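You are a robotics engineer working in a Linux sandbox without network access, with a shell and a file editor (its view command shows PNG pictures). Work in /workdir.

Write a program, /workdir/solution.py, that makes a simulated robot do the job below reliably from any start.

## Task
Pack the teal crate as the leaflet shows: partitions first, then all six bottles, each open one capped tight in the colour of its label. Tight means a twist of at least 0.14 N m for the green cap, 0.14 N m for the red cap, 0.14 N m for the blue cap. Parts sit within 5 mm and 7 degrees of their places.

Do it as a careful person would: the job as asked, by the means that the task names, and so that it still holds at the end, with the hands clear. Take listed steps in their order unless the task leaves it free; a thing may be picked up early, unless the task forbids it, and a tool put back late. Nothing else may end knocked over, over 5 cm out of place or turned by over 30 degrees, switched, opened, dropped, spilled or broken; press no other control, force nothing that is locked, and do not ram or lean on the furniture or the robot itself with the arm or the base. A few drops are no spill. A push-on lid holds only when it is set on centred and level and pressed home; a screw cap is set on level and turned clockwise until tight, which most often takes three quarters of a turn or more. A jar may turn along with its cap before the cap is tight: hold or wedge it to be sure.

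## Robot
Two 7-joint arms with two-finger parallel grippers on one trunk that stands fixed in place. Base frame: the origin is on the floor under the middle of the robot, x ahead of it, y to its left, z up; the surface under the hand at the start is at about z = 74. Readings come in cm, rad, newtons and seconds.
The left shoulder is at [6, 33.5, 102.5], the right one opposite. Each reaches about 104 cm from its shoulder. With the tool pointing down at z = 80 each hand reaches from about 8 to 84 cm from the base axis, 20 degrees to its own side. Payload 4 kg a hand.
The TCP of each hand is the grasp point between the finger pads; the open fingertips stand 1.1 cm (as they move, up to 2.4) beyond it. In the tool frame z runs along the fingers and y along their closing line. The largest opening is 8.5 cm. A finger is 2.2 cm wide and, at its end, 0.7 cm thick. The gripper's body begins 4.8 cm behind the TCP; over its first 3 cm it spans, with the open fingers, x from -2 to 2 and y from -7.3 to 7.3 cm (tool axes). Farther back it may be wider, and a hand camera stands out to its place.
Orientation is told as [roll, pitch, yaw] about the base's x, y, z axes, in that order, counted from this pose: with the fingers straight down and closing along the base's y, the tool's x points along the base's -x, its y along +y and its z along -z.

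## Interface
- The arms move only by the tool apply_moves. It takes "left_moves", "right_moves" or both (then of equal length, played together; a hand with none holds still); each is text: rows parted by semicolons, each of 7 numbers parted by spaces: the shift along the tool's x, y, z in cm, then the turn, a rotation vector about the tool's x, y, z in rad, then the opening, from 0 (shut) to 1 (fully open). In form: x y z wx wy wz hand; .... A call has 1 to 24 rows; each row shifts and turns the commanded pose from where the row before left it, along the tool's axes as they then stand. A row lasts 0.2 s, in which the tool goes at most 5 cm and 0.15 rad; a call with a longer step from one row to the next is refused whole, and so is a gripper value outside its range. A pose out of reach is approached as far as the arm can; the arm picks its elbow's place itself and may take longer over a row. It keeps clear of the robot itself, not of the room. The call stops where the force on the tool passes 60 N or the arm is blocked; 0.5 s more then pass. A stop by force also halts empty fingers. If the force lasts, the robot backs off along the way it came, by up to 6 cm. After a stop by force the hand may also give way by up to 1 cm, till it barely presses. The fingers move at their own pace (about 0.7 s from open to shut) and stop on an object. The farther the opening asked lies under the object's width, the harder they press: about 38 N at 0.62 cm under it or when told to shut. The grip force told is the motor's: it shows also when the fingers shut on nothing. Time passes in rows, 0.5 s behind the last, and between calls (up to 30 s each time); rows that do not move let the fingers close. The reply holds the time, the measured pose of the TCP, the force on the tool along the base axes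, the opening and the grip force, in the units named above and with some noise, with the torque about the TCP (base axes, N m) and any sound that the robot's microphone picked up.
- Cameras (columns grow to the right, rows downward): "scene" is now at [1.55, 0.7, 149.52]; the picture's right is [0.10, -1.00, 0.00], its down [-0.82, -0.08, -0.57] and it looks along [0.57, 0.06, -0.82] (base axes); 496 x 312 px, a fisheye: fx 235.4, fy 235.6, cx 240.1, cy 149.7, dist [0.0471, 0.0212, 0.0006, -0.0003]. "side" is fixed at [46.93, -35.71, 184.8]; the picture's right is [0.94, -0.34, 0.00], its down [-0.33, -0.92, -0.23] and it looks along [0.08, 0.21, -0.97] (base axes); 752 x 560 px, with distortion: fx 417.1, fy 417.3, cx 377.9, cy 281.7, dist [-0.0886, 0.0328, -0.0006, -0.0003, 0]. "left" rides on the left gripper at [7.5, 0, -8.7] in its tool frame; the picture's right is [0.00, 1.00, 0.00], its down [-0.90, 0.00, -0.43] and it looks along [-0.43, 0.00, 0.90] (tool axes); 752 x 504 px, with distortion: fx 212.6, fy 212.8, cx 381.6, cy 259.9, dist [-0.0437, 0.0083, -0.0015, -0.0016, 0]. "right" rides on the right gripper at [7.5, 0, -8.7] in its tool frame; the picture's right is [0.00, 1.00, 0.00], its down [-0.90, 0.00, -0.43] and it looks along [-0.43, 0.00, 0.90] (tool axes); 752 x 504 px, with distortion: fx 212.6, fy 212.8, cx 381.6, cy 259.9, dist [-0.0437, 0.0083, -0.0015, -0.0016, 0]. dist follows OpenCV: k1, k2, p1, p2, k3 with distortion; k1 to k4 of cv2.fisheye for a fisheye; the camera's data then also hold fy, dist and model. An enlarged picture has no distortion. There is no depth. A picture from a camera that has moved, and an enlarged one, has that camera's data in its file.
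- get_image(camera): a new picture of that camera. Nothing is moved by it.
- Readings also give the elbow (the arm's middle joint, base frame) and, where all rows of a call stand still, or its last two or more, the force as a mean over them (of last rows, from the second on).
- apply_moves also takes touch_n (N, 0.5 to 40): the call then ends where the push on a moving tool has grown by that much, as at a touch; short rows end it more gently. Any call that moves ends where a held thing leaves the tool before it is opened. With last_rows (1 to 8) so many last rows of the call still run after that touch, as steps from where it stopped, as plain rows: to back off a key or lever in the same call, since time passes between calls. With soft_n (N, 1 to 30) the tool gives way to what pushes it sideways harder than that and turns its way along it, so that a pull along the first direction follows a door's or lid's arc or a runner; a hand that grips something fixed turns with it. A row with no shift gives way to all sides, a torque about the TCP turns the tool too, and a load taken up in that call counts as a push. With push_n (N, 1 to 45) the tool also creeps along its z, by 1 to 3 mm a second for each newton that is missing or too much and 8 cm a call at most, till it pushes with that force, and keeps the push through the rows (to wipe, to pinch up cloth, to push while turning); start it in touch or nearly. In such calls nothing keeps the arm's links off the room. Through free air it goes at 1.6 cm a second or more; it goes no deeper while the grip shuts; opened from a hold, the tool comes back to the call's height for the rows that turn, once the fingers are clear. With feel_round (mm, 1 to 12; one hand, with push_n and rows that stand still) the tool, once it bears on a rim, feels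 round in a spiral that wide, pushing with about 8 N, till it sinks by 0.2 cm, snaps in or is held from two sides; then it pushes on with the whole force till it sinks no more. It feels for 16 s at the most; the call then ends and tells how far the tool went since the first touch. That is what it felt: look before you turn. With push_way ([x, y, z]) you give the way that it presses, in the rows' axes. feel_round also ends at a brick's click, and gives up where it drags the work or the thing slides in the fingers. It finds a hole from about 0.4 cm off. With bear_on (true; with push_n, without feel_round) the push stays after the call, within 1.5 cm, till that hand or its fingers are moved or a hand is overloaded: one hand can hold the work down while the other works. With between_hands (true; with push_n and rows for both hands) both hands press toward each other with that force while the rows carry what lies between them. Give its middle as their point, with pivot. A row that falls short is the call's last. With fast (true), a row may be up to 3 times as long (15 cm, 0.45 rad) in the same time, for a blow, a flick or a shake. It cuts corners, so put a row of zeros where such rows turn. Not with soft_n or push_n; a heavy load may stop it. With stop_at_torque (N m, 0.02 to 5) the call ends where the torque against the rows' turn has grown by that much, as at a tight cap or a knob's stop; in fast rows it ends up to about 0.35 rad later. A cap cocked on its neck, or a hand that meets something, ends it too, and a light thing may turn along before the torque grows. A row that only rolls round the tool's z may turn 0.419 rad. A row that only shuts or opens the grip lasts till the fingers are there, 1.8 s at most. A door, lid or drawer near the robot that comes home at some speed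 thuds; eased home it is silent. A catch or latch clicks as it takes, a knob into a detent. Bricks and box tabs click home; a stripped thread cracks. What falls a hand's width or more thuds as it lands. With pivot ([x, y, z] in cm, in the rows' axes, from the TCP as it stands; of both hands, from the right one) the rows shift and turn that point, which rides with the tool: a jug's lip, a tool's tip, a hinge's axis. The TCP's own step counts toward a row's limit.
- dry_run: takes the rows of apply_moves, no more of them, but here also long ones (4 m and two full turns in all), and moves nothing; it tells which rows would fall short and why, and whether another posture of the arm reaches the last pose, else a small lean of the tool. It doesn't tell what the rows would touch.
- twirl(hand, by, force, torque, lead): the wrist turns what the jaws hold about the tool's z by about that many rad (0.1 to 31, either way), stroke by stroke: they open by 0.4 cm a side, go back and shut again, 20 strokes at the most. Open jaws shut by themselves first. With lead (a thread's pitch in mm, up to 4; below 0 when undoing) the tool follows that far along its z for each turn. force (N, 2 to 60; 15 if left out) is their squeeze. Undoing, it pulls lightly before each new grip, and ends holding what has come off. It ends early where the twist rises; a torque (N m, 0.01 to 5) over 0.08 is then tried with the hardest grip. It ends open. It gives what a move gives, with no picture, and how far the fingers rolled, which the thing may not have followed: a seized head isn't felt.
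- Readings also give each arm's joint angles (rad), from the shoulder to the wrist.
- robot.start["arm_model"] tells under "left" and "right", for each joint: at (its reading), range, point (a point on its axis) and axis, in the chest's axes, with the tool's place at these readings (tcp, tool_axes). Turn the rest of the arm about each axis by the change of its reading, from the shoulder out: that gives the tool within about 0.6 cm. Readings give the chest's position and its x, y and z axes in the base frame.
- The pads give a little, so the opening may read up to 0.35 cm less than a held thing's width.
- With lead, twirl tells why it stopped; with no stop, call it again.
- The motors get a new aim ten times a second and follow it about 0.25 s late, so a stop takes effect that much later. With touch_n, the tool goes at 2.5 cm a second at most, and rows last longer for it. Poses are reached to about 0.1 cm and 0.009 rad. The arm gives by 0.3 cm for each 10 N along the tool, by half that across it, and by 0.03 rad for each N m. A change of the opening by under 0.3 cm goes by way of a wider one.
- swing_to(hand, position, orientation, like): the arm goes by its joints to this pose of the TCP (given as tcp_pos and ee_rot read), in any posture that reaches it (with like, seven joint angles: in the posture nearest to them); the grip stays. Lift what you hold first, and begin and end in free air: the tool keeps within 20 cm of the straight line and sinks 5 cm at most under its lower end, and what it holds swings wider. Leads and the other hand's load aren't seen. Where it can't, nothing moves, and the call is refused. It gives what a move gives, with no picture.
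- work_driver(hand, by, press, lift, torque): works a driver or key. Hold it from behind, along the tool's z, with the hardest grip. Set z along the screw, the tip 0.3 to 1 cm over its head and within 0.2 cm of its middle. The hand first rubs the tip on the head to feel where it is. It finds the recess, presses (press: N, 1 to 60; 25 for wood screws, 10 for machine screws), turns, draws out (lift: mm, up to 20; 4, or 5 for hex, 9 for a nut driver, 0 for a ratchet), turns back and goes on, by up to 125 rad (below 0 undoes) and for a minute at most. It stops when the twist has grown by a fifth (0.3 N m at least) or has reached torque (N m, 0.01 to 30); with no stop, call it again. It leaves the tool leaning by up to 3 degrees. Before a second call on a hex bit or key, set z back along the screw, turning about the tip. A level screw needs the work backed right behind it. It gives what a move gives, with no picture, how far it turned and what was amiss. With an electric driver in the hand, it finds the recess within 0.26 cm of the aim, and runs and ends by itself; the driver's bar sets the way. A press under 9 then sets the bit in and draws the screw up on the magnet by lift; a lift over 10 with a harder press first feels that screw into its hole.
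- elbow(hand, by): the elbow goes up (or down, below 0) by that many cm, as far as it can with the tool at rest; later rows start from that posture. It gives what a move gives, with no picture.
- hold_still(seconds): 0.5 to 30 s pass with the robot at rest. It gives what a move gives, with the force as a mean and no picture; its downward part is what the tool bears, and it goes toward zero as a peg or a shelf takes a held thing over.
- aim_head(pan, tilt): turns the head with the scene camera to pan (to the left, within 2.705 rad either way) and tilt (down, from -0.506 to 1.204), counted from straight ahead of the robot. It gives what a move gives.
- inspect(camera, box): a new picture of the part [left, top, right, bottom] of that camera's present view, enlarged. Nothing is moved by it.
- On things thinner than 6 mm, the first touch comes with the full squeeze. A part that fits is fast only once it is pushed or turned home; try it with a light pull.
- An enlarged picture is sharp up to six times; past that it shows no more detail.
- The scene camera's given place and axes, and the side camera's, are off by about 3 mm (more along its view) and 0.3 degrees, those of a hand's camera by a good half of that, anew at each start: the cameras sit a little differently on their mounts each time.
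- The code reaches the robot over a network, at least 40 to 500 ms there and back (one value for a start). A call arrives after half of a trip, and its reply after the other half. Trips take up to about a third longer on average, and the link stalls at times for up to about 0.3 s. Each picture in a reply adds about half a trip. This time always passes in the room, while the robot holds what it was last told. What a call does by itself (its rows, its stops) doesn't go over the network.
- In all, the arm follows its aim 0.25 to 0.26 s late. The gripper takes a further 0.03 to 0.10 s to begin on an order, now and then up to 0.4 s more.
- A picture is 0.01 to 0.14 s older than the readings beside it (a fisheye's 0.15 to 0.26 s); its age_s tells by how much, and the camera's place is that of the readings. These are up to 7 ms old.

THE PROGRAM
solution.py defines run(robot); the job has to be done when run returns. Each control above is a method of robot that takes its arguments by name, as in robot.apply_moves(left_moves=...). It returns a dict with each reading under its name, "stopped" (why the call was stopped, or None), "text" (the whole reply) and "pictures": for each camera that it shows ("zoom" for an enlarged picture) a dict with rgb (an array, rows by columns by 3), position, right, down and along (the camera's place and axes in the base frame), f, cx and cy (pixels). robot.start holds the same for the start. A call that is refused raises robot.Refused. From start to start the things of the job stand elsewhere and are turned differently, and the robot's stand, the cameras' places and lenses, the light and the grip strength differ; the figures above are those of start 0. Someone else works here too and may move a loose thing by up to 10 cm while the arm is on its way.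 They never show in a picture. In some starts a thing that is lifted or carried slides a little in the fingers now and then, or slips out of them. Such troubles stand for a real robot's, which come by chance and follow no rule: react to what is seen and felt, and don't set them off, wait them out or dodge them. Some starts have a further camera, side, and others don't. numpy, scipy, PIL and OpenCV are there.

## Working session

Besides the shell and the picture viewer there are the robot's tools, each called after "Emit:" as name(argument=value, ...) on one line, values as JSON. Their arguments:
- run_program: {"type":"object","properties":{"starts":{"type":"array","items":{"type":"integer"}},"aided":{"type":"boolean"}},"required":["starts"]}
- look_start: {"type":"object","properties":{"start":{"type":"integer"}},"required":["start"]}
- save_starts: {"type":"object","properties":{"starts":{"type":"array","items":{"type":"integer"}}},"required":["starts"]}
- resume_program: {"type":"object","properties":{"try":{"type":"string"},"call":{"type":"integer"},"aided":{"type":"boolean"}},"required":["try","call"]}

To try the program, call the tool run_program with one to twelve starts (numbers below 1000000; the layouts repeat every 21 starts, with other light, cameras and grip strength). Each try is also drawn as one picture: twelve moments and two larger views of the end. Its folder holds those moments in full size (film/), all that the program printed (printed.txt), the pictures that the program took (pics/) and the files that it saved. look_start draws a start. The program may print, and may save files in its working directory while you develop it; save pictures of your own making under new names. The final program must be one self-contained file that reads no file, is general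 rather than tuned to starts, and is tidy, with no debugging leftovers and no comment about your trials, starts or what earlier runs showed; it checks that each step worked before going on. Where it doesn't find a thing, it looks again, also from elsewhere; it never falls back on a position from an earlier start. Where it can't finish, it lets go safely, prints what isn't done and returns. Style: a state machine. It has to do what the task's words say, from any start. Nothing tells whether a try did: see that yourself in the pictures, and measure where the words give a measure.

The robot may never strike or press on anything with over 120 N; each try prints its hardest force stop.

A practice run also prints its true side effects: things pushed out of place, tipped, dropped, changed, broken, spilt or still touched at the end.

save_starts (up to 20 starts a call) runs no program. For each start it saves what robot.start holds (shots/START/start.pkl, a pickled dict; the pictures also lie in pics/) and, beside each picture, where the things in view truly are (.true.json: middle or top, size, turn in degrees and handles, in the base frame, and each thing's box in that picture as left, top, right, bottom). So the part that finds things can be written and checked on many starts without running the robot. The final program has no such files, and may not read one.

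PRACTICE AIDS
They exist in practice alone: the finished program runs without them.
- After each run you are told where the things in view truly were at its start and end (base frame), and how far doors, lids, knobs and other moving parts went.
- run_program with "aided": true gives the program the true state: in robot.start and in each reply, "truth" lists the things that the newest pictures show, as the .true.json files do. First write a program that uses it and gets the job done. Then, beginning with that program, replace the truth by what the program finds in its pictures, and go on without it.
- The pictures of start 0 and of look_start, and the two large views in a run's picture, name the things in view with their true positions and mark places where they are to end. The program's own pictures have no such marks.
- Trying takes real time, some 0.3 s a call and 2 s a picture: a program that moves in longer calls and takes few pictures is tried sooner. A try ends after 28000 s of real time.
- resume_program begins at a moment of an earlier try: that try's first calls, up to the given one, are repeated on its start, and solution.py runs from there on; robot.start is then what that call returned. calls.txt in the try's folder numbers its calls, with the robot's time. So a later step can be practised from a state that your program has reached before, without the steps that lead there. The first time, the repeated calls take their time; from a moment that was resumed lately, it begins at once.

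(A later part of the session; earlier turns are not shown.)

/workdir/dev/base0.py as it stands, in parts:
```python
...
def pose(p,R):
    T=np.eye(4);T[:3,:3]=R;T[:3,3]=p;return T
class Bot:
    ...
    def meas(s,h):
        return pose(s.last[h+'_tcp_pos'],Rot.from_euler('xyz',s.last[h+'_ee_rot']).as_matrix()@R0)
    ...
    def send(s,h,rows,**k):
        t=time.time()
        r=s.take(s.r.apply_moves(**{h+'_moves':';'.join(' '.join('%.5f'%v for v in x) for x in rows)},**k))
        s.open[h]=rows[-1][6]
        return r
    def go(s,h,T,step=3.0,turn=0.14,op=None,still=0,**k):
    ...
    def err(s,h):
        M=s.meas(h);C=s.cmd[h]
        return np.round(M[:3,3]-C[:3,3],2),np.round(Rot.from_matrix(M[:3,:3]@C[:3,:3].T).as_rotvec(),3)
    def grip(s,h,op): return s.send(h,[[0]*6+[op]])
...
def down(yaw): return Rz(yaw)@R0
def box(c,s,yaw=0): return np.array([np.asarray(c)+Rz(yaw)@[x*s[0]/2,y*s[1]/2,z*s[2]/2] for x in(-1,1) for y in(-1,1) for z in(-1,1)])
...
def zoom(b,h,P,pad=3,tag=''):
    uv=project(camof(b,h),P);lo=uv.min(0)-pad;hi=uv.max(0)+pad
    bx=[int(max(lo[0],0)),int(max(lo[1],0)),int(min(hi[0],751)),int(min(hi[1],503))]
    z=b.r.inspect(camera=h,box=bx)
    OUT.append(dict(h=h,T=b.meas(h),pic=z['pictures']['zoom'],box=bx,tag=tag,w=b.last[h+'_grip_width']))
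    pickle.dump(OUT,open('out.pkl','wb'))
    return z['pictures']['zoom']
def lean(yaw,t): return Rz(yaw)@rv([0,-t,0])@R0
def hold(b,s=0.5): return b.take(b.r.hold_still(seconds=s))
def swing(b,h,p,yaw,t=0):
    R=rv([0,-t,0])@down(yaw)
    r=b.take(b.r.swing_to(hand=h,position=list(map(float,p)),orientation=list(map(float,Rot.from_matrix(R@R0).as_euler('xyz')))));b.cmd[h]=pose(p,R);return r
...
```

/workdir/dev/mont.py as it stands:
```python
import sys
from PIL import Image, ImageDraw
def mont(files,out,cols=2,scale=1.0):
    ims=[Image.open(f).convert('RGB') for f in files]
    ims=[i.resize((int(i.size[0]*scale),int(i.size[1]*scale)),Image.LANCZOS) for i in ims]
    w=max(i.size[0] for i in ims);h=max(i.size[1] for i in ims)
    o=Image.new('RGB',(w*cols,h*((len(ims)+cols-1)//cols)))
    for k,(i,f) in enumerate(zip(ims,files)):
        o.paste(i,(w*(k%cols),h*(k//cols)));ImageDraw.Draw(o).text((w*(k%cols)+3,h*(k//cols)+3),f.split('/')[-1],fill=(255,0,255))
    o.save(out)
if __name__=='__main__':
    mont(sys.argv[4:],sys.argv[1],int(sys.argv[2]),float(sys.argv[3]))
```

Emit:
resume_program(try="runs/008_start7", call=80, aided=true)

```text
start 7: the program ran to its end; ended at 148 s after 41 calls; force stops 0; side effects: refill vinegar cap is still touched; picture: runs/012_start7/film.png
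truly, at the start (base frame, cm): refill crate middle [55.3, 3.1, 77.4], turned -167.0 degrees; long partition middle [80.6, 29.7, 77.6], turned -87.0 degrees; short partition middle [72.9, 31.3, 77.6], turned -87.0 degrees; short partition middle [76.9, 27.5, 77.6], turned -87.0 degrees; ketchup bottle middle [60.0, 24.9, 81.2], turned -141.0 degrees; fish sauce bottle middle [64.9, -15.2, 81.2], turned -52.0 degrees; chilli sauce bottle middle [50.6, 34.8, 81.2], turned 65.0 degrees; vinegar bottle middle [64.3, -27.6, 81.0], turned 176.0 degrees; soy sauce bottle middle [78.2, -27.7, 81.0], turned 134.0 degrees; cooking oil bottle middle [75.0, -17.7, 81.0], turned 78.0 degrees; green cap middle [54.0, -15.7, 74.8], turned 15.0 degrees; red cap middle [47.7, -28.3, 74.8], turned 92.0 degrees; blue cap middle [72.9, -43.7, 74.8], turned 169.0 degrees; partition holder middle [76.8, 29.5, 75.0], turned -87.0 degrees
truly, at the end (base frame, cm): refill crate middle [55.3, 3.2, 77.4], turned -167.0 degrees; long partition middle [80.6, 29.7, 77.6], turned -87.0 degrees; short partition middle [72.9, 31.3, 77.6], turned -87.0 degrees; short partition middle [76.9, 27.5, 77.6], turned -87.0 degrees; ketchup bottle middle [60.0, 24.9, 81.2], turned -141.0 degrees; fish sauce bottle middle [64.9, -15.2, 81.2], turned -52.0 degrees; chilli sauce bottle middle [50.6, 34.8, 81.2], turned 65.0 degrees; vinegar bottle middle [55.4, 3.8, 81.5], turned 158.0 degrees; soy sauce bottle middle [78.2, -27.7, 81.0], turned 134.0 degrees; cooking oil bottle middle [75.0, -17.7, 81.0], turned 78.0 degrees; green cap middle [55.4, 3.9, 88.0], turned -77.0 degrees; red cap middle [47.7, -28.3, 74.8], turned 92.0 degrees; blue cap middle [72.9, -43.7, 74.8], turned 169.0 degrees; partition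 holder middle [76.8, 29.5, 75.0], turned -87.0 degrees; leaflet middle [95.6, -6.0, 87.3], turned -95.0 degrees
uch [55.49, 3.42, 91.26] [-0.003, -0.003, -0.101] F [0.0, 0.1, 0.8] M [0.04, 0.02, -0.01] 1.9 stopped in row 6 (right hand): the force on the tool changed by as muc
push [55.65, 3.46, 91.12] [0.007, -0.012, -0.102] F [-3.55, -4.03, 31.74] M [-0.18, 0.24, 0.12] 1.9 
push [55.64, 3.74, 89.35] [0.014, -0.007, -0.099] F [-2.52, -2.66, 33.85] M [-0.04, 0.01, -0.05] 5.51 
push [55.76, 3.77, 86.1] [-0.002, -0.023, -0.101] F [-1.12, 0.21, 25.67] M [-0.6, 0.03, 0.01] 8.71 
    bottle -127.0 rel 143.0 [55.8, 3.4, 88.0] 1
turn [55.79, 3.8, 86.11] [0.001, -0.023, -0.147] F [-0.5, 0.3, 41.2] M [-0.65, 0.12, 0.07] 8.71 
    bottle -128.0 rel 142.0 [55.8, 3.4, 88.0] 0
turn [55.85, 3.84, 86.13] [0.002, -0.018, -0.201] F [-2.8, -0.6, 42.7] M [-0.6, 0.11, 0.12] 8.71 
    bottle -129.0 rel 140.0 [55.8, 3.4, 88.0] 0
turn [55.83, 3.81, 86.12] [0.002, -0.021, -0.246] F [-0.3, -1.6, 40.4] M [-0.61, 0.18, 0.11] 8.71 
    bottle -130.0 rel 138.0 [55.8, 3.4, 88.0] 0
turn [55.84, 3.8, 86.12] [0.004, -0.016, -0.3] F [-0.2, 0.0, 41.5] M [-0.62, 0.19, 0.12] 8.71 
    bottle -131.0 rel 136.0 [55.8, 3.4, 88.0] 1
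turn [55.84, 3.81, 86.12] [0.007, -0.014, -0.348] F [-1.0, -1.3, 43.2] M [-0.6, 0.24, 0.14] 8.71 
    bottle -132.0 rel 135.0 [55.7, 3.4, 88.0] 1
turn [55.89, 3.79, 86.13] [0.007, -0.012, -0.396] F [-0.6, 0.6, 42.0] M [-0.64, 0.26, 0.13] 8.71 
    bottle -133.0 rel 133.0 [55.8, 3.4, 88.0] 1
turn [55.88, 3.76, 86.12] [0.004, -0.012, -0.445] F [0.6, -0.4, 39.8] M [-0.56, 0.27, 0.13] 8.71 
    bottle -135.0 rel 133.0 [55.8, 3.4, 88.0] 1
turn [55.9, 3.75, 86.13] [0.01, -0.012, -0.498] F [0.7, -1.0, 42.0] M [-0.61, 0.36, 0.14] 8.71 
    bottle -137.0 rel 132.0 [55.8, 3.4, 88.0] 1
turn [55.93, 3.75, 86.12] [0.009, -0.009, -0.543] F [0.7, -0.9, 41.6] M [-0.61, 0.34, 0.15] 8.71 
    bottle -138.0 rel 130.0 [55.8, 3.4, 88.0] 1
turn [55.99, 3.7, 86.13] [0.011, -0.009, -0.598] F [1.6, -1.1, 42.2] M [-0.57, 0.39, 0.13] 8.71 
    bottle -140.0 rel 129.0 [55.8, 3.4, 88.0] 1
turn [56.0, 3.55, 86.13] [0.014, -0.002, -0.993] F [-0.4, -4.4, 43.8] M [-0.36, 0.5, 0.19] 8.71 
    bottle -158.0 rel 125.0 [55.7, 3.2, 88.0] 0
turn [55.84, 3.67, 86.14] [0.01, 0.01, -1.389] F [-4.0, -3.3, 42.4] M [-0.18, 0.59, 0.17] 8.71 
    bottle -180.0 rel 125.0 [55.4, 3.6, 88.0] 0
turn [55.78, 3.87, 86.14] [-0.003, 0.019, -1.787] F [-4.8, -3.0, 42.9] M [0.05, 0.62, 0.2] 8.71 
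    bottle 158.0 rel 125.0 [55.4, 3.9, 88.0] 0
 [55.77, 3.87, 86.14] [0.002, 0.022, -1.796] F [-3.33, -2.17, 40.69] M [0.03, 0.62, 0.03] 8.71
```

```bash
cd /workdir; R=$(ls -d runs/*|tail -1); cat $R/printed.txt | cut -c1-330; python3 dev/mont.py pics/m.png 3 0.6 $R/pics/*zoom.png
```

```text
back [55.37, 3.21, 92.33] [-0.003, -0.003, -0.101] F [0.5, 0.9, 0.1] M [0.01, 0.06, 0.0] 3.99 
narrow [55.36, 3.2, 92.29] [-0.003, -0.003, -0.101] F [0.0, -0.13, 0.14] M [-0.02, -0.04, 0.0] 1.9 
    bottle -127.0 rel 143.0 [55.6, 3.4, 88.0] 0
 [55.58, 3.37, 91.7] [-0.003, -0.003, -0.101] F [0.1, 0.2, -0.4] M [-0.01, -0.02, 0.02] 1.9 
STOP stopped in row 6 (right hand): the force on the tool changed by as much as was asked; the commanded pose now lies on the row's line, as far along as the tool got
touch [55.49, 3.42, 91.26] [-0.003, -0.003, -0.101] F [0.0, 0.1, 0.8] M [0.04, 0.02, -0.01] 1.9 stopped in row 6 (right hand): the force on the tool changed by as muc
push [55.65, 3.46, 91.12] [0.007, -0.012, -0.102] F [-3.55, -4.03, 31.74] M [-0.18, 0.24, 0.12] 1.9 
push [55.64, 3.74, 89.35] [0.014, -0.007, -0.099] F [-2.52, -2.66, 33.85] M [-0.04, 0.01, -0.05] 5.51 
push [55.76, 3.77, 86.1] [-0.002, -0.023, -0.101] F [-1.12, 0.21, 25.67] M [-0.6, 0.03, 0.01] 8.71 
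    bottle -127.0 rel 143.0 [55.8, 3.4, 88.0] 1
turn [55.79, 3.8, 86.11] [0.001, -0.023, -0.147] F [-0.5, 0.3, 41.2] M [-0.65, 0.12, 0.07] 8.71 
    bottle -128.0 rel 142.0 [55.8, 3.4, 88.0] 0
turn [55.85, 3.84, 86.13] [0.002, -0.018, -0.201] F [-2.8, -0.6, 42.7] M [-0.6, 0.11, 0.12] 8.71 
    bottle -129.0 rel 140.0 [55.8, 3.4, 88.0] 0
turn [55.83, 3.81, 86.12] [0.002, -0.021, -0.246] F [-0.3, -1.6, 40.4] M [-0.61, 0.18, 0.11] 8.71 
    bottle -130.0 rel 138.0 [55.8, 3.4, 88.0] 0
turn [55.84, 3.8, 86.12] [0.004, -0.016, -0.3] F [-0.2, 0.0, 41.5] M [-0.62, 0.19, 0.12] 8.71 
    bottle -131.0 rel 136.0 [55.8, 3.4, 88.0] 1
turn [55.84, 3.81, 86.12] [0.007, -0.014, -0.348] F [-1.0, -1.3, 43.2] M [-0.6, 0.24, 0.14] 8.71 
    bottle -132.0 rel 135.0 [55.7, 3.4, 88.0] 1
turn [55.89, 3.79, 86.13] [0.007, -0.012, -0.396] F [-0.6, 0.6, 42.0] M [-0.64, 0.26, 0.13] 8.71 
    bottle -133.0 rel 133.0 [55.8, 3.4, 88.0] 1
turn [55.88, 3.76, 86.12] [0.004, -0.012, -0.445] F [0.6, -0.4, 39.8] M [-0.56, 0.27, 0.13] 8.71 
    bottle -135.0 rel 133.0 [55.8, 3.4, 88.0] 1
turn [55.9, 3.75, 86.13] [0.01, -0.012, -0.498] F [0.7, -1.0, 42.0] M [-0.61, 0.36, 0.14] 8.71 
    bottle -137.0 rel 132.0 [55.8, 3.4, 88.0] 1
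turn [55.93, 3.75, 86.12] [0.009, -0.009, -0.543] F [0.7, -0.9, 41.6] M [-0.61, 0.34, 0.15] 8.71 
    bottle -138.0 rel 130.0 [55.8, 3.4, 88.0] 1
turn [55.99, 3.7, 86.13] [0.011, -0.009, -0.598] F [1.6, -1.1, 42.2] M [-0.57, 0.39, 0.13] 8.71 
    bottle -140.0 rel 129.0 [55.8, 3.4, 88.0] 1
turn [56.0, 3.55, 86.13] [0.014, -0.002, -0.993] F [-0.4, -4.4, 43.8] M [-0.36, 0.5, 0.19] 8.71 
    bottle -158.0 rel 125.0 [55.7, 3.2, 88.0] 0
turn [55.84, 3.67, 86.14] [0.01, 0.01, -1.389] F [-4.0, -3.3, 42.4] M [-0.18, 0.59, 0.17] 8.71 
    bottle -180.0 rel 125.0 [55.4, 3.6, 88.0] 0
turn [55.78, 3.87, 86.14] [-0.003, 0.019, -1.787] F [-4.8, -3.0, 42.9] M [0.05, 0.62, 0.2] 8.71 
    bottle 158.0 rel 125.0 [55.4, 3.9, 88.0] 0
 [55.77, 3.87, 86.14] [0.002, 0.022, -1.796] F [-3.33, -2.17, 40.69] M [0.03, 0.62, 0.03] 8.71 
```

```bash
cd /workdir/dev; cat base0.py > ../solution.py; cat >> ../solution.py <<'EOF'
def run(robot):
    b=Bot(robot);h='right';b.open[h]=0
    def yaw(): 
        r=robot.get_image(camera=h);t={t['name'][:5]:t for t in r['truth']};print('    bottle',t['vineg']['yaw'],'rel',(t['green']['yaw']-t['vineg']['yaw'])%360,t['green']['centre'],t['vineg']['tilt'])
        return np.array(t['green']['centre'])
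    def st(b,h,tag=''):
        l=b.last;print(tag,l[h+'_ee_rot'][2],'F',l.get(h+'_mean force',l[h+'_ft_force']),'M',l[h+'_torque'],l[h+'_grip_width'],(l['stopped'] or '')[:70],[x for x in l['text'].split('\n') if 'sound' in x or 'heard' in x or 'crack' in x])
    b.send(h,[[0,0,-0.5,0,0,0,0]]*2+[[0]*7]*2)
    b.grip(h,0.47)
    b.send(h,[[0,0,-4.0,0,0,0,0.47]]+[[0,0,0,0,0,-0.4,0.47]]*5);c=yaw()
    b.cmd[h]=b.meas(h)
    L='left';t=np.radians(75);R=lean(0,t);P=np.array([c[0],c[1],74.5+11.14])-1.8*R[:,2]
    swing(b,L,P+[-8,0,14],0,t);print(b.last['left_joint angles'])
    b.go(L,pose(P+[-6,0,0],R),op=0.52,step=2);print(b.err(L),b.last['left_joint angles'])
    b.go(L,pose(P,R),step=0.5,touch_n=5);st(b,L,'in')
    b.grip(L,0);st(b,L,'held');c=yaw()
    robot.inspect(camera='scene',box=[200,110,290,190])
    zoom(b,L,box([c[0],c[1],84],[8,8,12]))
    b.go(h,pose([c[0],c[1],91.5],down(-2.7)));b.go(h,pose([c[0],c[1],90.1],down(-2.7)),step=0.5);b.grip(h,0);st(b,h,'cap');yaw()
    robot.inspect(camera='scene',box=[200,110,290,190])
    for k in range(16):
        r=b.send(h,[[0,0,0,0,0,0.05,0]]*2);st(b,h,'turn');hold(b,1);st(b,h,'  hold');st(b,L,'  left');yaw()
EOF
```

```text
(no output)
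```

Emit:
resume_program(try="runs/008_start7", call=80, aided=true)

```text
start 7: the program ran to its end; ended at 172 s after 64 calls; force stops 0; side effects: refill vinegar is still touched; refill vinegar cap is still touched; picture: runs/013_start7/film.png
truly, at the start (base frame, cm): refill crate middle [55.3, 3.1, 77.4], turned -167.0 degrees; long partition middle [80.6, 29.7, 77.6], turned -87.0 degrees; short partition middle [72.9, 31.3, 77.6], turned -87.0 degrees; short partition middle [76.9, 27.5, 77.6], turned -87.0 degrees; ketchup bottle middle [60.0, 24.9, 81.2], turned -141.0 degrees; fish sauce bottle middle [64.9, -15.2, 81.2], turned -52.0 degrees; chilli sauce bottle middle [50.6, 34.8, 81.2], turned 65.0 degrees; vinegar bottle middle [64.3, -27.6, 81.0], turned 176.0 degrees; soy sauce bottle middle [78.2, -27.7, 81.0], turned 134.0 degrees; cooking oil bottle middle [75.0, -17.7, 81.0], turned 78.0 degrees; green cap middle [54.0, -15.7, 74.8], turned 15.0 degrees; red cap middle [47.7, -28.3, 74.8], turned 92.0 degrees; blue cap middle [72.9, -43.7, 74.8], turned 169.0 degrees; partition holder middle [76.8, 29.5, 75.0], turned -87.0 degrees
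truly, at the end (base frame, cm): refill crate middle [55.3, 3.1, 77.4], turned -167.0 degrees; long partition middle [80.6, 29.7, 77.6], turned -87.0 degrees; short partition middle [72.9, 31.3, 77.6], turned -87.0 degrees; short partition middle [76.9, 27.5, 77.6], turned -87.0 degrees; ketchup bottle middle [60.0, 24.9, 81.2], turned -141.0 degrees; fish sauce bottle middle [64.9, -15.2, 81.2], turned -52.0 degrees; chilli sauce bottle middle [50.6, 34.8, 81.2], turned 65.0 degrees; vinegar bottle middle [55.6, 3.3, 81.5], turned -139.0 degrees; soy sauce bottle middle [78.2, -27.7, 81.0], turned 134.0 degrees; cooking oil bottle middle [75.0, -17.7, 81.0], turned 78.0 degrees; green cap middle [55.6, 3.2, 88.0], turned -15.0 degrees; red cap middle [47.7, -28.3, 74.8], turned 92.0 degrees; blue cap middle [72.9, -43.7, 74.8], turned 169.0 degrees; partition holder middle [76.8, 29.5, 75.0], turned -87.0 degrees; leaflet middle [95.6, -6.0, 87.3], turned -95.0 degrees
, 2.0] M [0.1, -0.01, -0.64] 3.38  []
    bottle -131.0 rel 125.0 [55.6, 3.4, 88.0] 0
turn 2.897 F [0.4, 0.1, 0.1] M [0.08, -0.02, 0.67] 3.12  []
  hold 2.897 F [0.5, -0.24, 0.13] M [-0.01, -0.04, 0.6] 3.12  []
  left -0.023 F [-0.49, 0.45, 2.92] M [-0.03, -0.02, -0.61] 3.36  []
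    bottle -136.0 rel 124.0 [55.7, 3.4, 88.0] 0
turn 2.798 F [0.9, -0.5, 0.1] M [0.0, 0.0, 0.67] 3.12  []
  hold 2.8 F [0.04, -0.24, 0.2] M [0.02, 0.01, 0.64] 3.12  []
  left -0.019 F [-0.21, 0.35, 3.04] M [-0.01, -0.04, -0.7] 3.32  []
    bottle -138.0 rel 125.0 [55.7, 3.3, 88.0] 0
turn 2.7 F [-0.2, -0.6, 1.4] M [0.03, -0.03, 0.63] 3.16  []
  hold 2.7 F [0.36, -0.04, 2.37] M [0.03, -0.02, 0.63] 3.16  []
  left -0.019 F [-0.09, 0.45, 3.03] M [-0.03, -0.08, -0.61] 3.32  []
    bottle -138.0 rel 125.0 [55.7, 3.3, 88.0] 0
turn 2.593 F [-0.3, 1.1, -1.0] M [0.08, -0.03, 0.5] 3.14  []
  hold 2.595 F [0.22, 0.88, -0.07] M [0.06, -0.03, 0.44] 3.14  []
  left -0.015 F [-0.33, -0.21, 3.36] M [-0.06, -0.05, -0.48] 3.32  []
    bottle -137.0 rel 124.0 [55.7, 3.3, 88.0] 0
turn 2.497 F [0.6, 0.1, 0.1] M [0.02, -0.03, 0.49] 3.14  []
  hold 2.494 F [0.32, 0.12, -0.09] M [0.03, 0.01, 0.46] 3.14  []
  left -0.014 F [-0.2, -0.14, 3.21] M [0.01, -0.07, -0.47] 3.32  []
    bottle -137.0 rel 124.0 [55.7, 3.3, 88.0] 0
turn 2.407 F [1.2, -0.6, 0.0] M [-0.02, 0.03, 0.76] 3.14  []
  hold 2.403 F [0.41, 0.04, -0.11] M [-0.02, -0.01, 0.7] 3.14  []
  left -0.021 F [-0.11, 0.2, 3.46] M [-0.02, -0.07, -0.74] 3.32  []
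    bottle -138.0 rel 124.0 [55.7, 3.3, 88.0] 0
turn 2.299 F [0.5, 2.3, 0.9] M [0.06, -0.06, 0.67] 3.14  []
  hold 2.299 F [0.57, 1.96, 0.15] M [0.07, -0.03, 0.69] 3.14  []
  left -0.028 F [-0.02, -0.94, 3.54] M [0.09, -0.07, -0.66] 3.32  []
    bottle -139.0 rel 124.0 [55.6, 3.2, 88.0] 0
turn 2.201 F [0.2, -0.7, 0.7] M [0.0, 0.01, 0.59] 3.14  []
  hold 2.201 F [0.1, 0.36, 0.13] M [0.02, 0.0, 0.56] 3.14  []
  left -0.014 F [-0.09, -0.58, 3.55] M [-0.05, -0.05, -0.57] 3.32  []
    bottle -139.0 rel 124.0 [55.6, 3.3, 88.0] 0
turn 2.095 F [0.5, 1.0, 0.4] M [0.0, -0.01, 0.49] 3.11  []
  hold 2.095 F [0.61, 0.15, 0.02] M [0.02, -0.02, 0.49] 3.11  []
  left -0.011 F [-0.38, -0.52, 3.52] M [-0.07, -0.05, -0.48] 3.32  []
    bottle -139.0 rel 125.0 [55.6, 3.3, 88.0] 0
turn 1.998 F [1.1, 0.9, -0.4] M [0.0, -0.04, 0.59] 3.11  []
  hold 1.997 F [1.16, 1.06, -0.06] M [0.02, -0.09, 0.54] 3.11  []
  left -0.023 F [-0.74, -0.89, 3.99] M [0.04, -0.05, -0.56] 3.32  []
    bottle -139.0 rel 124.0 [55.6, 3.2, 88.0] 0
```

```bash
cd /workdir; R=$(ls -d runs/*|tail -1); cat $R/printed.txt | cut -c1-330; python3 dev/mont.py pics/m.png 3 0.7 $R/pics/*zoom.png
```

```text
    bottle -127.0 rel 143.0 [55.6, 3.4, 88.0] 0
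[0.96, 0.597, -0.382, 2.279, 1.819, 1.433, 0.354]
(array([-0.02, -0.06, -0.1 ]), array([ 0.002, -0.   ,  0.003])) [0.981, 1.03, -0.272, 2.239, 2.002, 1.566, 0.0]
in -0.005 F [-0.3, -0.4, 0.5] M [0.0, 0.02, 0.03] 4.44  []
held -0.009 F [0.03, -0.08, 0.25] M [-0.1, 0.01, -0.01] 3.45  []
    bottle -128.0 rel 144.0 [55.6, 3.4, 88.0] 0
cap -2.707 F [0.01, -0.56, -0.17] M [-0.03, 0.02, 0.03] 3.17  []
    bottle -128.0 rel 144.0 [55.6, 3.4, 88.0] 0
turn -2.798 F [0.2, -0.2, 2.5] M [-0.02, 0.0, 0.22] 3.17  []
  hold -2.798 F [-0.16, -0.24, 2.67] M [-0.01, -0.01, 0.19] 3.17  []
  left -0.011 F [-0.14, 0.54, 0.08] M [-0.04, 0.01, -0.15] 3.44  []
    bottle -128.0 rel 139.0 [55.6, 3.4, 88.0] 0
turn -2.899 F [0.8, -1.5, 1.2] M [-0.04, -0.03, 0.21] 3.17  []
  hold -2.899 F [0.04, -2.36, 0.19] M [-0.03, -0.03, 0.16] 3.17  []
  left -0.005 F [-0.3, 1.65, -0.08] M [-0.1, -0.02, -0.19] 3.44  []
    bottle -128.0 rel 133.0 [55.6, 3.4, 88.0] 0
turn -2.997 F [0.7, -1.1, -0.6] M [-0.02, 0.05, 0.2] 3.17  []
  hold -2.997 F [0.12, -0.76, -0.21] M [0.01, -0.01, 0.19] 3.17  []
  left -0.01 F [0.03, 0.99, 0.09] M [-0.01, -0.02, -0.18] 3.44  []
    bottle -128.0 rel 127.0 [55.6, 3.4, 88.0] 0
turn -3.088 F [1.6, -3.0, -0.2] M [-0.11, -0.04, 0.5] 3.12  []
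  hold -3.088 F [0.91, -2.36, 0.29] M [-0.15, -0.02, 0.51] 3.12  []
  left -0.023 F [-1.39, 1.76, 0.87] M [0.01, -0.02, -0.48] 3.44  []
    bottle -129.0 rel 125.0 [55.6, 3.4, 88.0] 0
turn 3.094 F [1.2, -1.7, 0.2] M [-0.01, 0.01, 0.44] 3.12  []
  hold 3.094 F [0.33, -0.74, 0.23] M [0.01, 0.01, 0.49] 3.12  []
  left -0.026 F [-0.99, 1.06, 0.77] M [0.07, 0.0, -0.44] 3.44  []
    bottle -129.0 rel 125.0 [55.6, 3.4, 88.0] 0
turn 3.0 F [0.6, 0.3, 0.6] M [-0.03, 0.01, 0.62] 3.12  []
  hold 3.0 F [0.59, 0.31, -0.03] M [-0.01, -0.01, 0.62] 3.12  []
  left -0.037 F [-1.34, 0.44, 2.0] M [0.1, -0.01, -0.64] 3.38  []
    bottle -131.0 rel 125.0 [55.6, 3.4, 88.0] 0
turn 2.897 F [0.4, 0.1, 0.1] M [0.08, -0.02, 0.67] 3.12  []
  hold 2.897 F [0.5, -0.24, 0.13] M [-0.01, -0.04, 0.6] 3.12  []
  left -0.023 F [-0.49, 0.45, 2.92] M [-0.03, -0.02, -0.61] 3.36  []
    bottle -136.0 rel 124.0 [55.7, 3.4, 88.0] 0
turn 2.798 F [0.9, -0.5, 0.1] M [0.0, 0.0, 0.67] 3.12  []
  hold 2.8 F [0.04, -0.24, 0.2] M [0.02, 0.01, 0.64] 3.12  []
  left -0.019 F [-0.21, 0.35, 3.04] M [-0.01, -0.04, -0.7] 3.32  []
    bottle -138.0 rel 125.0 [55.7, 3.3, 88.0] 0
turn 2.7 F [-0.2, -0.6, 1.4] M [0.03, -0.03, 0.63] 3.16  []
  hold 2.7 F [0.36, -0.04, 2.37] M [0.03, -0.02, 0.63] 3.16  []
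  left -0.019 F [-0.09, 0.45, 3.03] M [-0.03, -0.08, -0.61] 3.32  []
    bottle -138.0 rel 125.0 [55.7, 3.3, 88.0] 0
turn 2.593 F [-0.3, 1.1, -1.0] M [0.08, -0.03, 0.5] 3.14  []
  hold 2.595 F [0.22, 0.88, -0.07] M [0.06, -0.03, 0.44] 3.14  []
  left -0.015 F [-0.33, -0.21, 3.36] M [-0.06, -0.05, -0.48] 3.32  []
    bottle -137.0 rel 124.0 [55.7, 3.3, 88.0] 0
turn 2.497 F [0.6, 0.1, 0.1] M [0.02, -0.03, 0.49] 3.14  []
  hold 2.494 F [0.32, 0.12, -0.09] M [0.03, 0.01, 0.46] 3.14  []
  left -0.014 F [-0.2, -0.14, 3.21] M [0.01, -0.07, -0.47] 3.32  []
    bottle -137.0 rel 124.0 [55.7, 3.3, 88.0] 0
turn 2.407 F [1.2, -0.6, 0.0] M [-0.02, 0.03, 0.76] 3.14  []
  hold 2.403 F [0.41, 0.04, -0.11] M [-0.02, -0.01, 0.7] 3.14  []
  left -0.021 F [-0.11, 0.2, 3.46] M [-0.02, -0.07, -0.74] 3.32  []
    bottle -138.0 rel 124.0 [55.7, 3.3, 88.0] 0
turn 2.299 F [0.5, 2.3, 0.9] M [0.06, -0.06, 0.67] 3.14  []
  hold 2.299 F [0.57, 1.96, 0.15] M [0.07, -0.03, 0.69] 3.14  []
  left -0.028 F [-0.02, -0.94, 3.54] M [0.09, -0.07, -0.66] 3.32  []
    bottle -139.0 rel 124.0 [55.6, 3.2, 88.0] 0
turn 2.201 F [0.2, -0.7, 0.7] M [0.0, 0.01, 0.59] 3.14  []
  hold 2.201 F [0.1, 0.36, 0.13] M [0.02, 0.0, 0.56] 3.14  []
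  left -0.014 F [-0.09, -0.58, 3.55] M [-0.05, -0.05, -0.57] 3.32  []
    bottle -139.0 rel 124.0 [55.6, 3.3, 88.0] 0
turn 2.095 F [0.5, 1.0, 0.4] M [0.0, -0.01, 0.49] 3.11  []
  hold 2.095 F [0.61, 0.15, 0.02] M [0.02, -0.02, 0.49] 3.11  []
  left -0.011 F [-0.38, -0.52, 3.52] M [-0.07, -0.05, -0.48] 3.32  []
    bottle -139.0 rel 125.0 [55.6, 3.3, 88.0] 0
turn 1.998 F [1.1, 0.9, -0.4] M [0.0, -0.04, 0.59] 3.11  []
  hold 1.997 F [1.16, 1.06, -0.06] M [0.02, -0.09, 0.54] 3.11  []
  left -0.023 F [-0.74, -0.89, 3.99] M [0.04, -0.05, -0.56] 3.32  []
    bottle -139.0 rel 124.0 [55.6, 3.2, 88.0] 0
```

```bash
cd /workdir; ls; ls runs dev shots; cat truth.py; cat dev/base0.py; cat dev/kin_test.py
```

```text
dev
pics
runs
shots
solution.py
start0
truth.py
dev:
base0.py
kin_test.py
mont.py
rect.py

runs:
002_start0
003_start3
004_start0
005_start0
006_start0
007_start7
008_start7
009_start7
010_start7
011_start7
012_start7
013_start7

shots:
0
1
10
2
3
4
5
6
7
8
9
import json,glob,pickle
def truth(s):
    T={}
    for f in glob.glob(f'shots/{s}/pics/*.true.json'):
        for t in json.load(open(f))['things']:
            T[(t['name'],tuple(t['centre']))]=t
    return list(T.values())
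if __name__=='__main__':
  for s in range(11):
    T=truth(s)
    st=pickle.load(open(f'shots/{s}/start.pkl','rb'))
    print(s,st['left_tcp_pos'],st['right_tcp_pos'],st['left_ee_rot'],st['chest position'],st['head pan, tilt'], 'z',T[0]['foot_top_z'][0])
    print('   ','; '.join(f"{t['name'].split()[0]} {t['centre'][0]:.0f},{t['centre'][1]:.0f}"+(f" y{t['yaw']:.0f}" if 'part' in t['name'] or 'crate' in t['name'] else '') for t in sorted(T,key=lambda t:t['name'])))
import numpy as np, pickle, time, os
import cv2
from scipy.spatial.transform import Rotation as Rot
R0=np.diag([-1.,1.,-1.])
def rv(v): return Rot.from_rotvec(v).as_matrix()
def Rz(a): return rv([0,0,a])
def pose(p,R):
    T=np.eye(4);T[:3,:3]=R;T[:3,3]=p;return T
class Bot:
    def __init__(s,robot):
        s.r=robot;s.last=robot.start;s.cmd={h:s.meas(h) for h in('left','right')};s.open={h:min(1,s.last[h+'_grip_width']/8.5) for h in('left','right')};s.log=[]
    def meas(s,h):
        return pose(s.last[h+'_tcp_pos'],Rot.from_euler('xyz',s.last[h+'_ee_rot']).as_matrix()@R0)
    def take(s,r,tag=''):
        if 'left_tcp_pos' in r: s.last=r
        return r
    def rows(s,h,T,step=3.0,turn=0.14,op=None):
        A=s.cmd[h];op=s.open[h] if op is None else op
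        w=Rot.from_matrix(T[:3,:3]@A[:3,:3].T).as_rotvec();d=T[:3,3]-A[:3,3]
        n=max(1,int(np.ceil(max(np.linalg.norm(d)/step,np.linalg.norm(w)/turn))))
        out=[];P=A
        for i in range(1,n+1):
            Q=pose(A[:3,3]+d*i/n,rv(w*i/n)@A[:3,:3]);D=np.linalg.inv(P)@Q
            out.append([*D[:3,3],*Rot.from_matrix(D[:3,:3]).as_rotvec(),op]);P=Q
        return out
    def send(s,h,rows,**k):
        t=time.time()
        r=s.take(s.r.apply_moves(**{h+'_moves':';'.join(' '.join('%.5f'%v for v in x) for x in rows)},**k))
        s.open[h]=rows[-1][6]
        return r
    def go(s,h,T,step=3.0,turn=0.14,op=None,still=0,**k):
        rows=s.rows(h,T,step,turn,op)
        rows+=[[0]*6+[rows[-1][6]]]*still
        for i in range(0,len(rows),24):
            r=s.send(h,rows[i:i+24],**k)
            if r['stopped']:
                s.cmd[h]=s.meas(h);print('STOP',r['stopped']);return r
        s.cmd[h]=T.copy()
        return r
    def err(s,h):
        M=s.meas(h);C=s.cmd[h]
        return np.round(M[:3,3]-C[:3,3],2),np.round(Rot.from_matrix(M[:3,:3]@C[:3,:3].T).as_rotvec(),3)
    def grip(s,h,op): return s.send(h,[[0]*6+[op]])
def project(c,P):
    P=np.atleast_2d(np.asarray(P,float))-c['position']
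    z=P@c['along'];x=P@c['right']/z;y=P@c['down']/z
    if 'dist' in c and c.get('model')=='radial':
        k1,k2,p1,p2,k3=c['dist'];r2=x*x+y*y;g=1+k1*r2+k2*r2*r2+k3*r2**3
        x,y=x*g+2*p1*x*y+p2*(r2+2*x*x),y*g+p1*(r2+2*y*y)+2*p2*x*y
    elif 'dist' in c:
        r=np.hypot(x,y)+1e-12;t=np.arctan(r);k=c['dist'];td=t*(1+k[0]*t**2+k[1]*t**4+k[2]*t**6+k[3]*t**8);x=x*td/r;y=y*td/r
    return np.stack([c['cx']+c['f']*x,c['cy']+c.get('fy',c['f'])*y],1)
def down(yaw): return Rz(yaw)@R0
def box(c,s,yaw=0): return np.array([np.asarray(c)+Rz(yaw)@[x*s[0]/2,y*s[1]/2,z*s[2]/2] for x in(-1,1) for y in(-1,1) for z in(-1,1)])
CAMR=np.array([[0,-0.9026,-0.4305],[1,0,0],[0,-0.4305,0.9026]])
def camof(b,h):
    T=b.meas(h);R=T[:3,:3]@CAMR;c=dict(f=212.6,fy=212.8,cx=381.6,cy=259.9,dist=[-0.0437,0.0083,-0.0015,-0.0016,0],model='radial');c.update(position=T[:3,3]+T[:3,:3]@[7.5,0,-8.7],right=R[:,0],down=R[:,1],along=R[:,2]);return c
OUT=[]
def zoom(b,h,P,pad=3,tag=''):
    uv=project(camof(b,h),P);lo=uv.min(0)-pad;hi=uv.max(0)+pad
    bx=[int(max(lo[0],0)),int(max(lo[1],0)),int(min(hi[0],751)),int(min(hi[1],503))]
    z=b.r.inspect(camera=h,box=bx)
    OUT.append(dict(h=h,T=b.meas(h),pic=z['pictures']['zoom'],box=bx,tag=tag,w=b.last[h+'_grip_width']))
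    pickle.dump(OUT,open('out.pkl','wb'))
    return z['pictures']['zoom']
def lean(yaw,t): return Rz(yaw)@rv([0,-t,0])@R0
def hold(b,s=0.5): return b.take(b.r.hold_still(seconds=s))
def swing(b,h,p,yaw,t=0):
    R=rv([0,-t,0])@down(yaw)
    r=b.take(b.r.swing_to(hand=h,position=list(map(float,p)),orientation=list(map(float,Rot.from_matrix(R@R0).as_euler('xyz')))));b.cmd[h]=pose(p,R);return r
def st(b,h,tag=''):
    l=b.last
    print(tag,'t',l['time_s'],l[h+'_tcp_pos'],l[h+'_ee_rot'],'F',l.get(h+'_mean force',l[h+'_ft_force']),'M',l[h+'_torque'],'w',l[h+'_grip_width'],l[h+'_gripper_force'],'q7',l[h+'_joint angles'][6],l['stopped'],[x for x in l['text'].split('\n') if not x.startswith(('left_','right_','chest','head','time_s')) and 'allow' not in x])
def tru(b,name,r=None):
    return [t for t in (r or b.r.start)['truth'] if t['name'].startswith(name)]
def shift(b,h,d,**k):
    T=b.cmd[h].copy();T[:3,3]+=d;return b.go(h,T,**k)
from base0 import *
st=pickle.load(open('../shots/0/start.pkl','rb'))
def skew(a): return np.array([[0,-a[2],a[1]],[a[2],0,-a[0]],[-a[1],a[0],0]])
class Kin:
    def __init__(s,m,chest):
        s.at=np.array(m['at']);s.pt=np.array(m['point'])+chest;s.ax=np.array(m['axis']);s.ax/=np.linalg.norm(s.ax,axis=1)[:,None]
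        s.tcp=np.array(m['tcp'])+chest;s.R=np.array(m['tool_axes']).T;s.K=[skew(a) for a in s.ax];s.K2=[k@k for k in s.K]
    def fk(s,q):
        R=np.eye(3);t=np.zeros(3);P=[];A=[]
        for i in range(7):
            P.append(R@s.pt[i]+t);A.append(R@s.ax[i]);d=q[i]-s.at[i]
            r=np.eye(3)+np.sin(d)*s.K[i]+(1-np.cos(d))*s.K2[i]
            t=t+R@(s.pt[i]-r@s.pt[i]);R=R@r
        return pose(R@s.tcp+t,R@s.R),np.array(P),np.array(A)
    def step(s,q,T,n=5):
        for _ in range(n):
            M,P,A=s.fk(q)
            J=np.vstack([np.cross(A,M[:3,3]-P).T/100,A.T]);e=np.r_[(T[:3,3]-M[:3,3])/100,Rot.from_matrix(T[:3,:3]@M[:3,:3].T).as_rotvec()]
            q=q+J.T@np.linalg.solve(J@J.T+1e-5*np.eye(6),e)
        return q
K={h:Kin(st['arm_model'][h],np.array(st['chest position'])) for h in('left','right')}
if __name__=='__main__':
    k=K['left'];q=np.array(st['left_joint angles']);A=k.fk(q)[0]
    real=[[0.468, 0.92, -0.44, 0.677, 0.346, 1.593, 2.403],[0.469, 0.827, -0.286, 0.838, 0.211, 1.499, 1.567],[0.471, 0.949, -0.562, 0.653, 0.449, 1.609, 3.026],[0.518, 0.759, -0.157, 0.949, 0.11, 1.44, 0.922],[0.635, 0.712, 0.028, 1.03, -0.019, 1.401, 0.075],[0.639, 0.988, 0.033, 0.599, -0.03, 1.559, 0.065],[0.602, 0.833, -0.258, 0.951, 0.195, 1.377, 1.44]]
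    for (yaw,z,back),r in zip(((0,98,3),(0.89,98,3),(-0.68,98,3),(1.57,98,3),(2.46,98,3),(2.46,94,-5),(0.89,94,-5)),real):
        T=pose([55.8+back*np.cos(yaw),-3.1+back*np.sin(yaw),z],down(yaw));w=Rot.from_matrix(T[:3,:3]@A[:3,:3].T).as_rotvec()
        for f in np.linspace(0,1,15)[1:]: q=k.step(q,pose(A[:3,3]*(1-f)+T[:3,3]*f,rv(w*f)@A[:3,:3]),2)
        print(np.round(q-r,3),np.round(k.fk(np.array(r))[0][:3,3]-T[:3,3],2));A=T;q=np.array(r)
    for h in K:
        M,P,A=K[h].fk(np.zeros(7));print(np.round(P,2),np.round(A,3),np.round(M,3))
    L=pickle.load(open('../runs/006_start0/L.pkl','rb'))
    for l in L[::4]:
        M=K['right'].fk(l['q'])[0];print(np.round(M[:3,3]-l['T'][:3,3],2),np.round(Rot.from_matrix(M[:3,:3]@l['T'][:3,:3].T).as_rotvec(),3))
```

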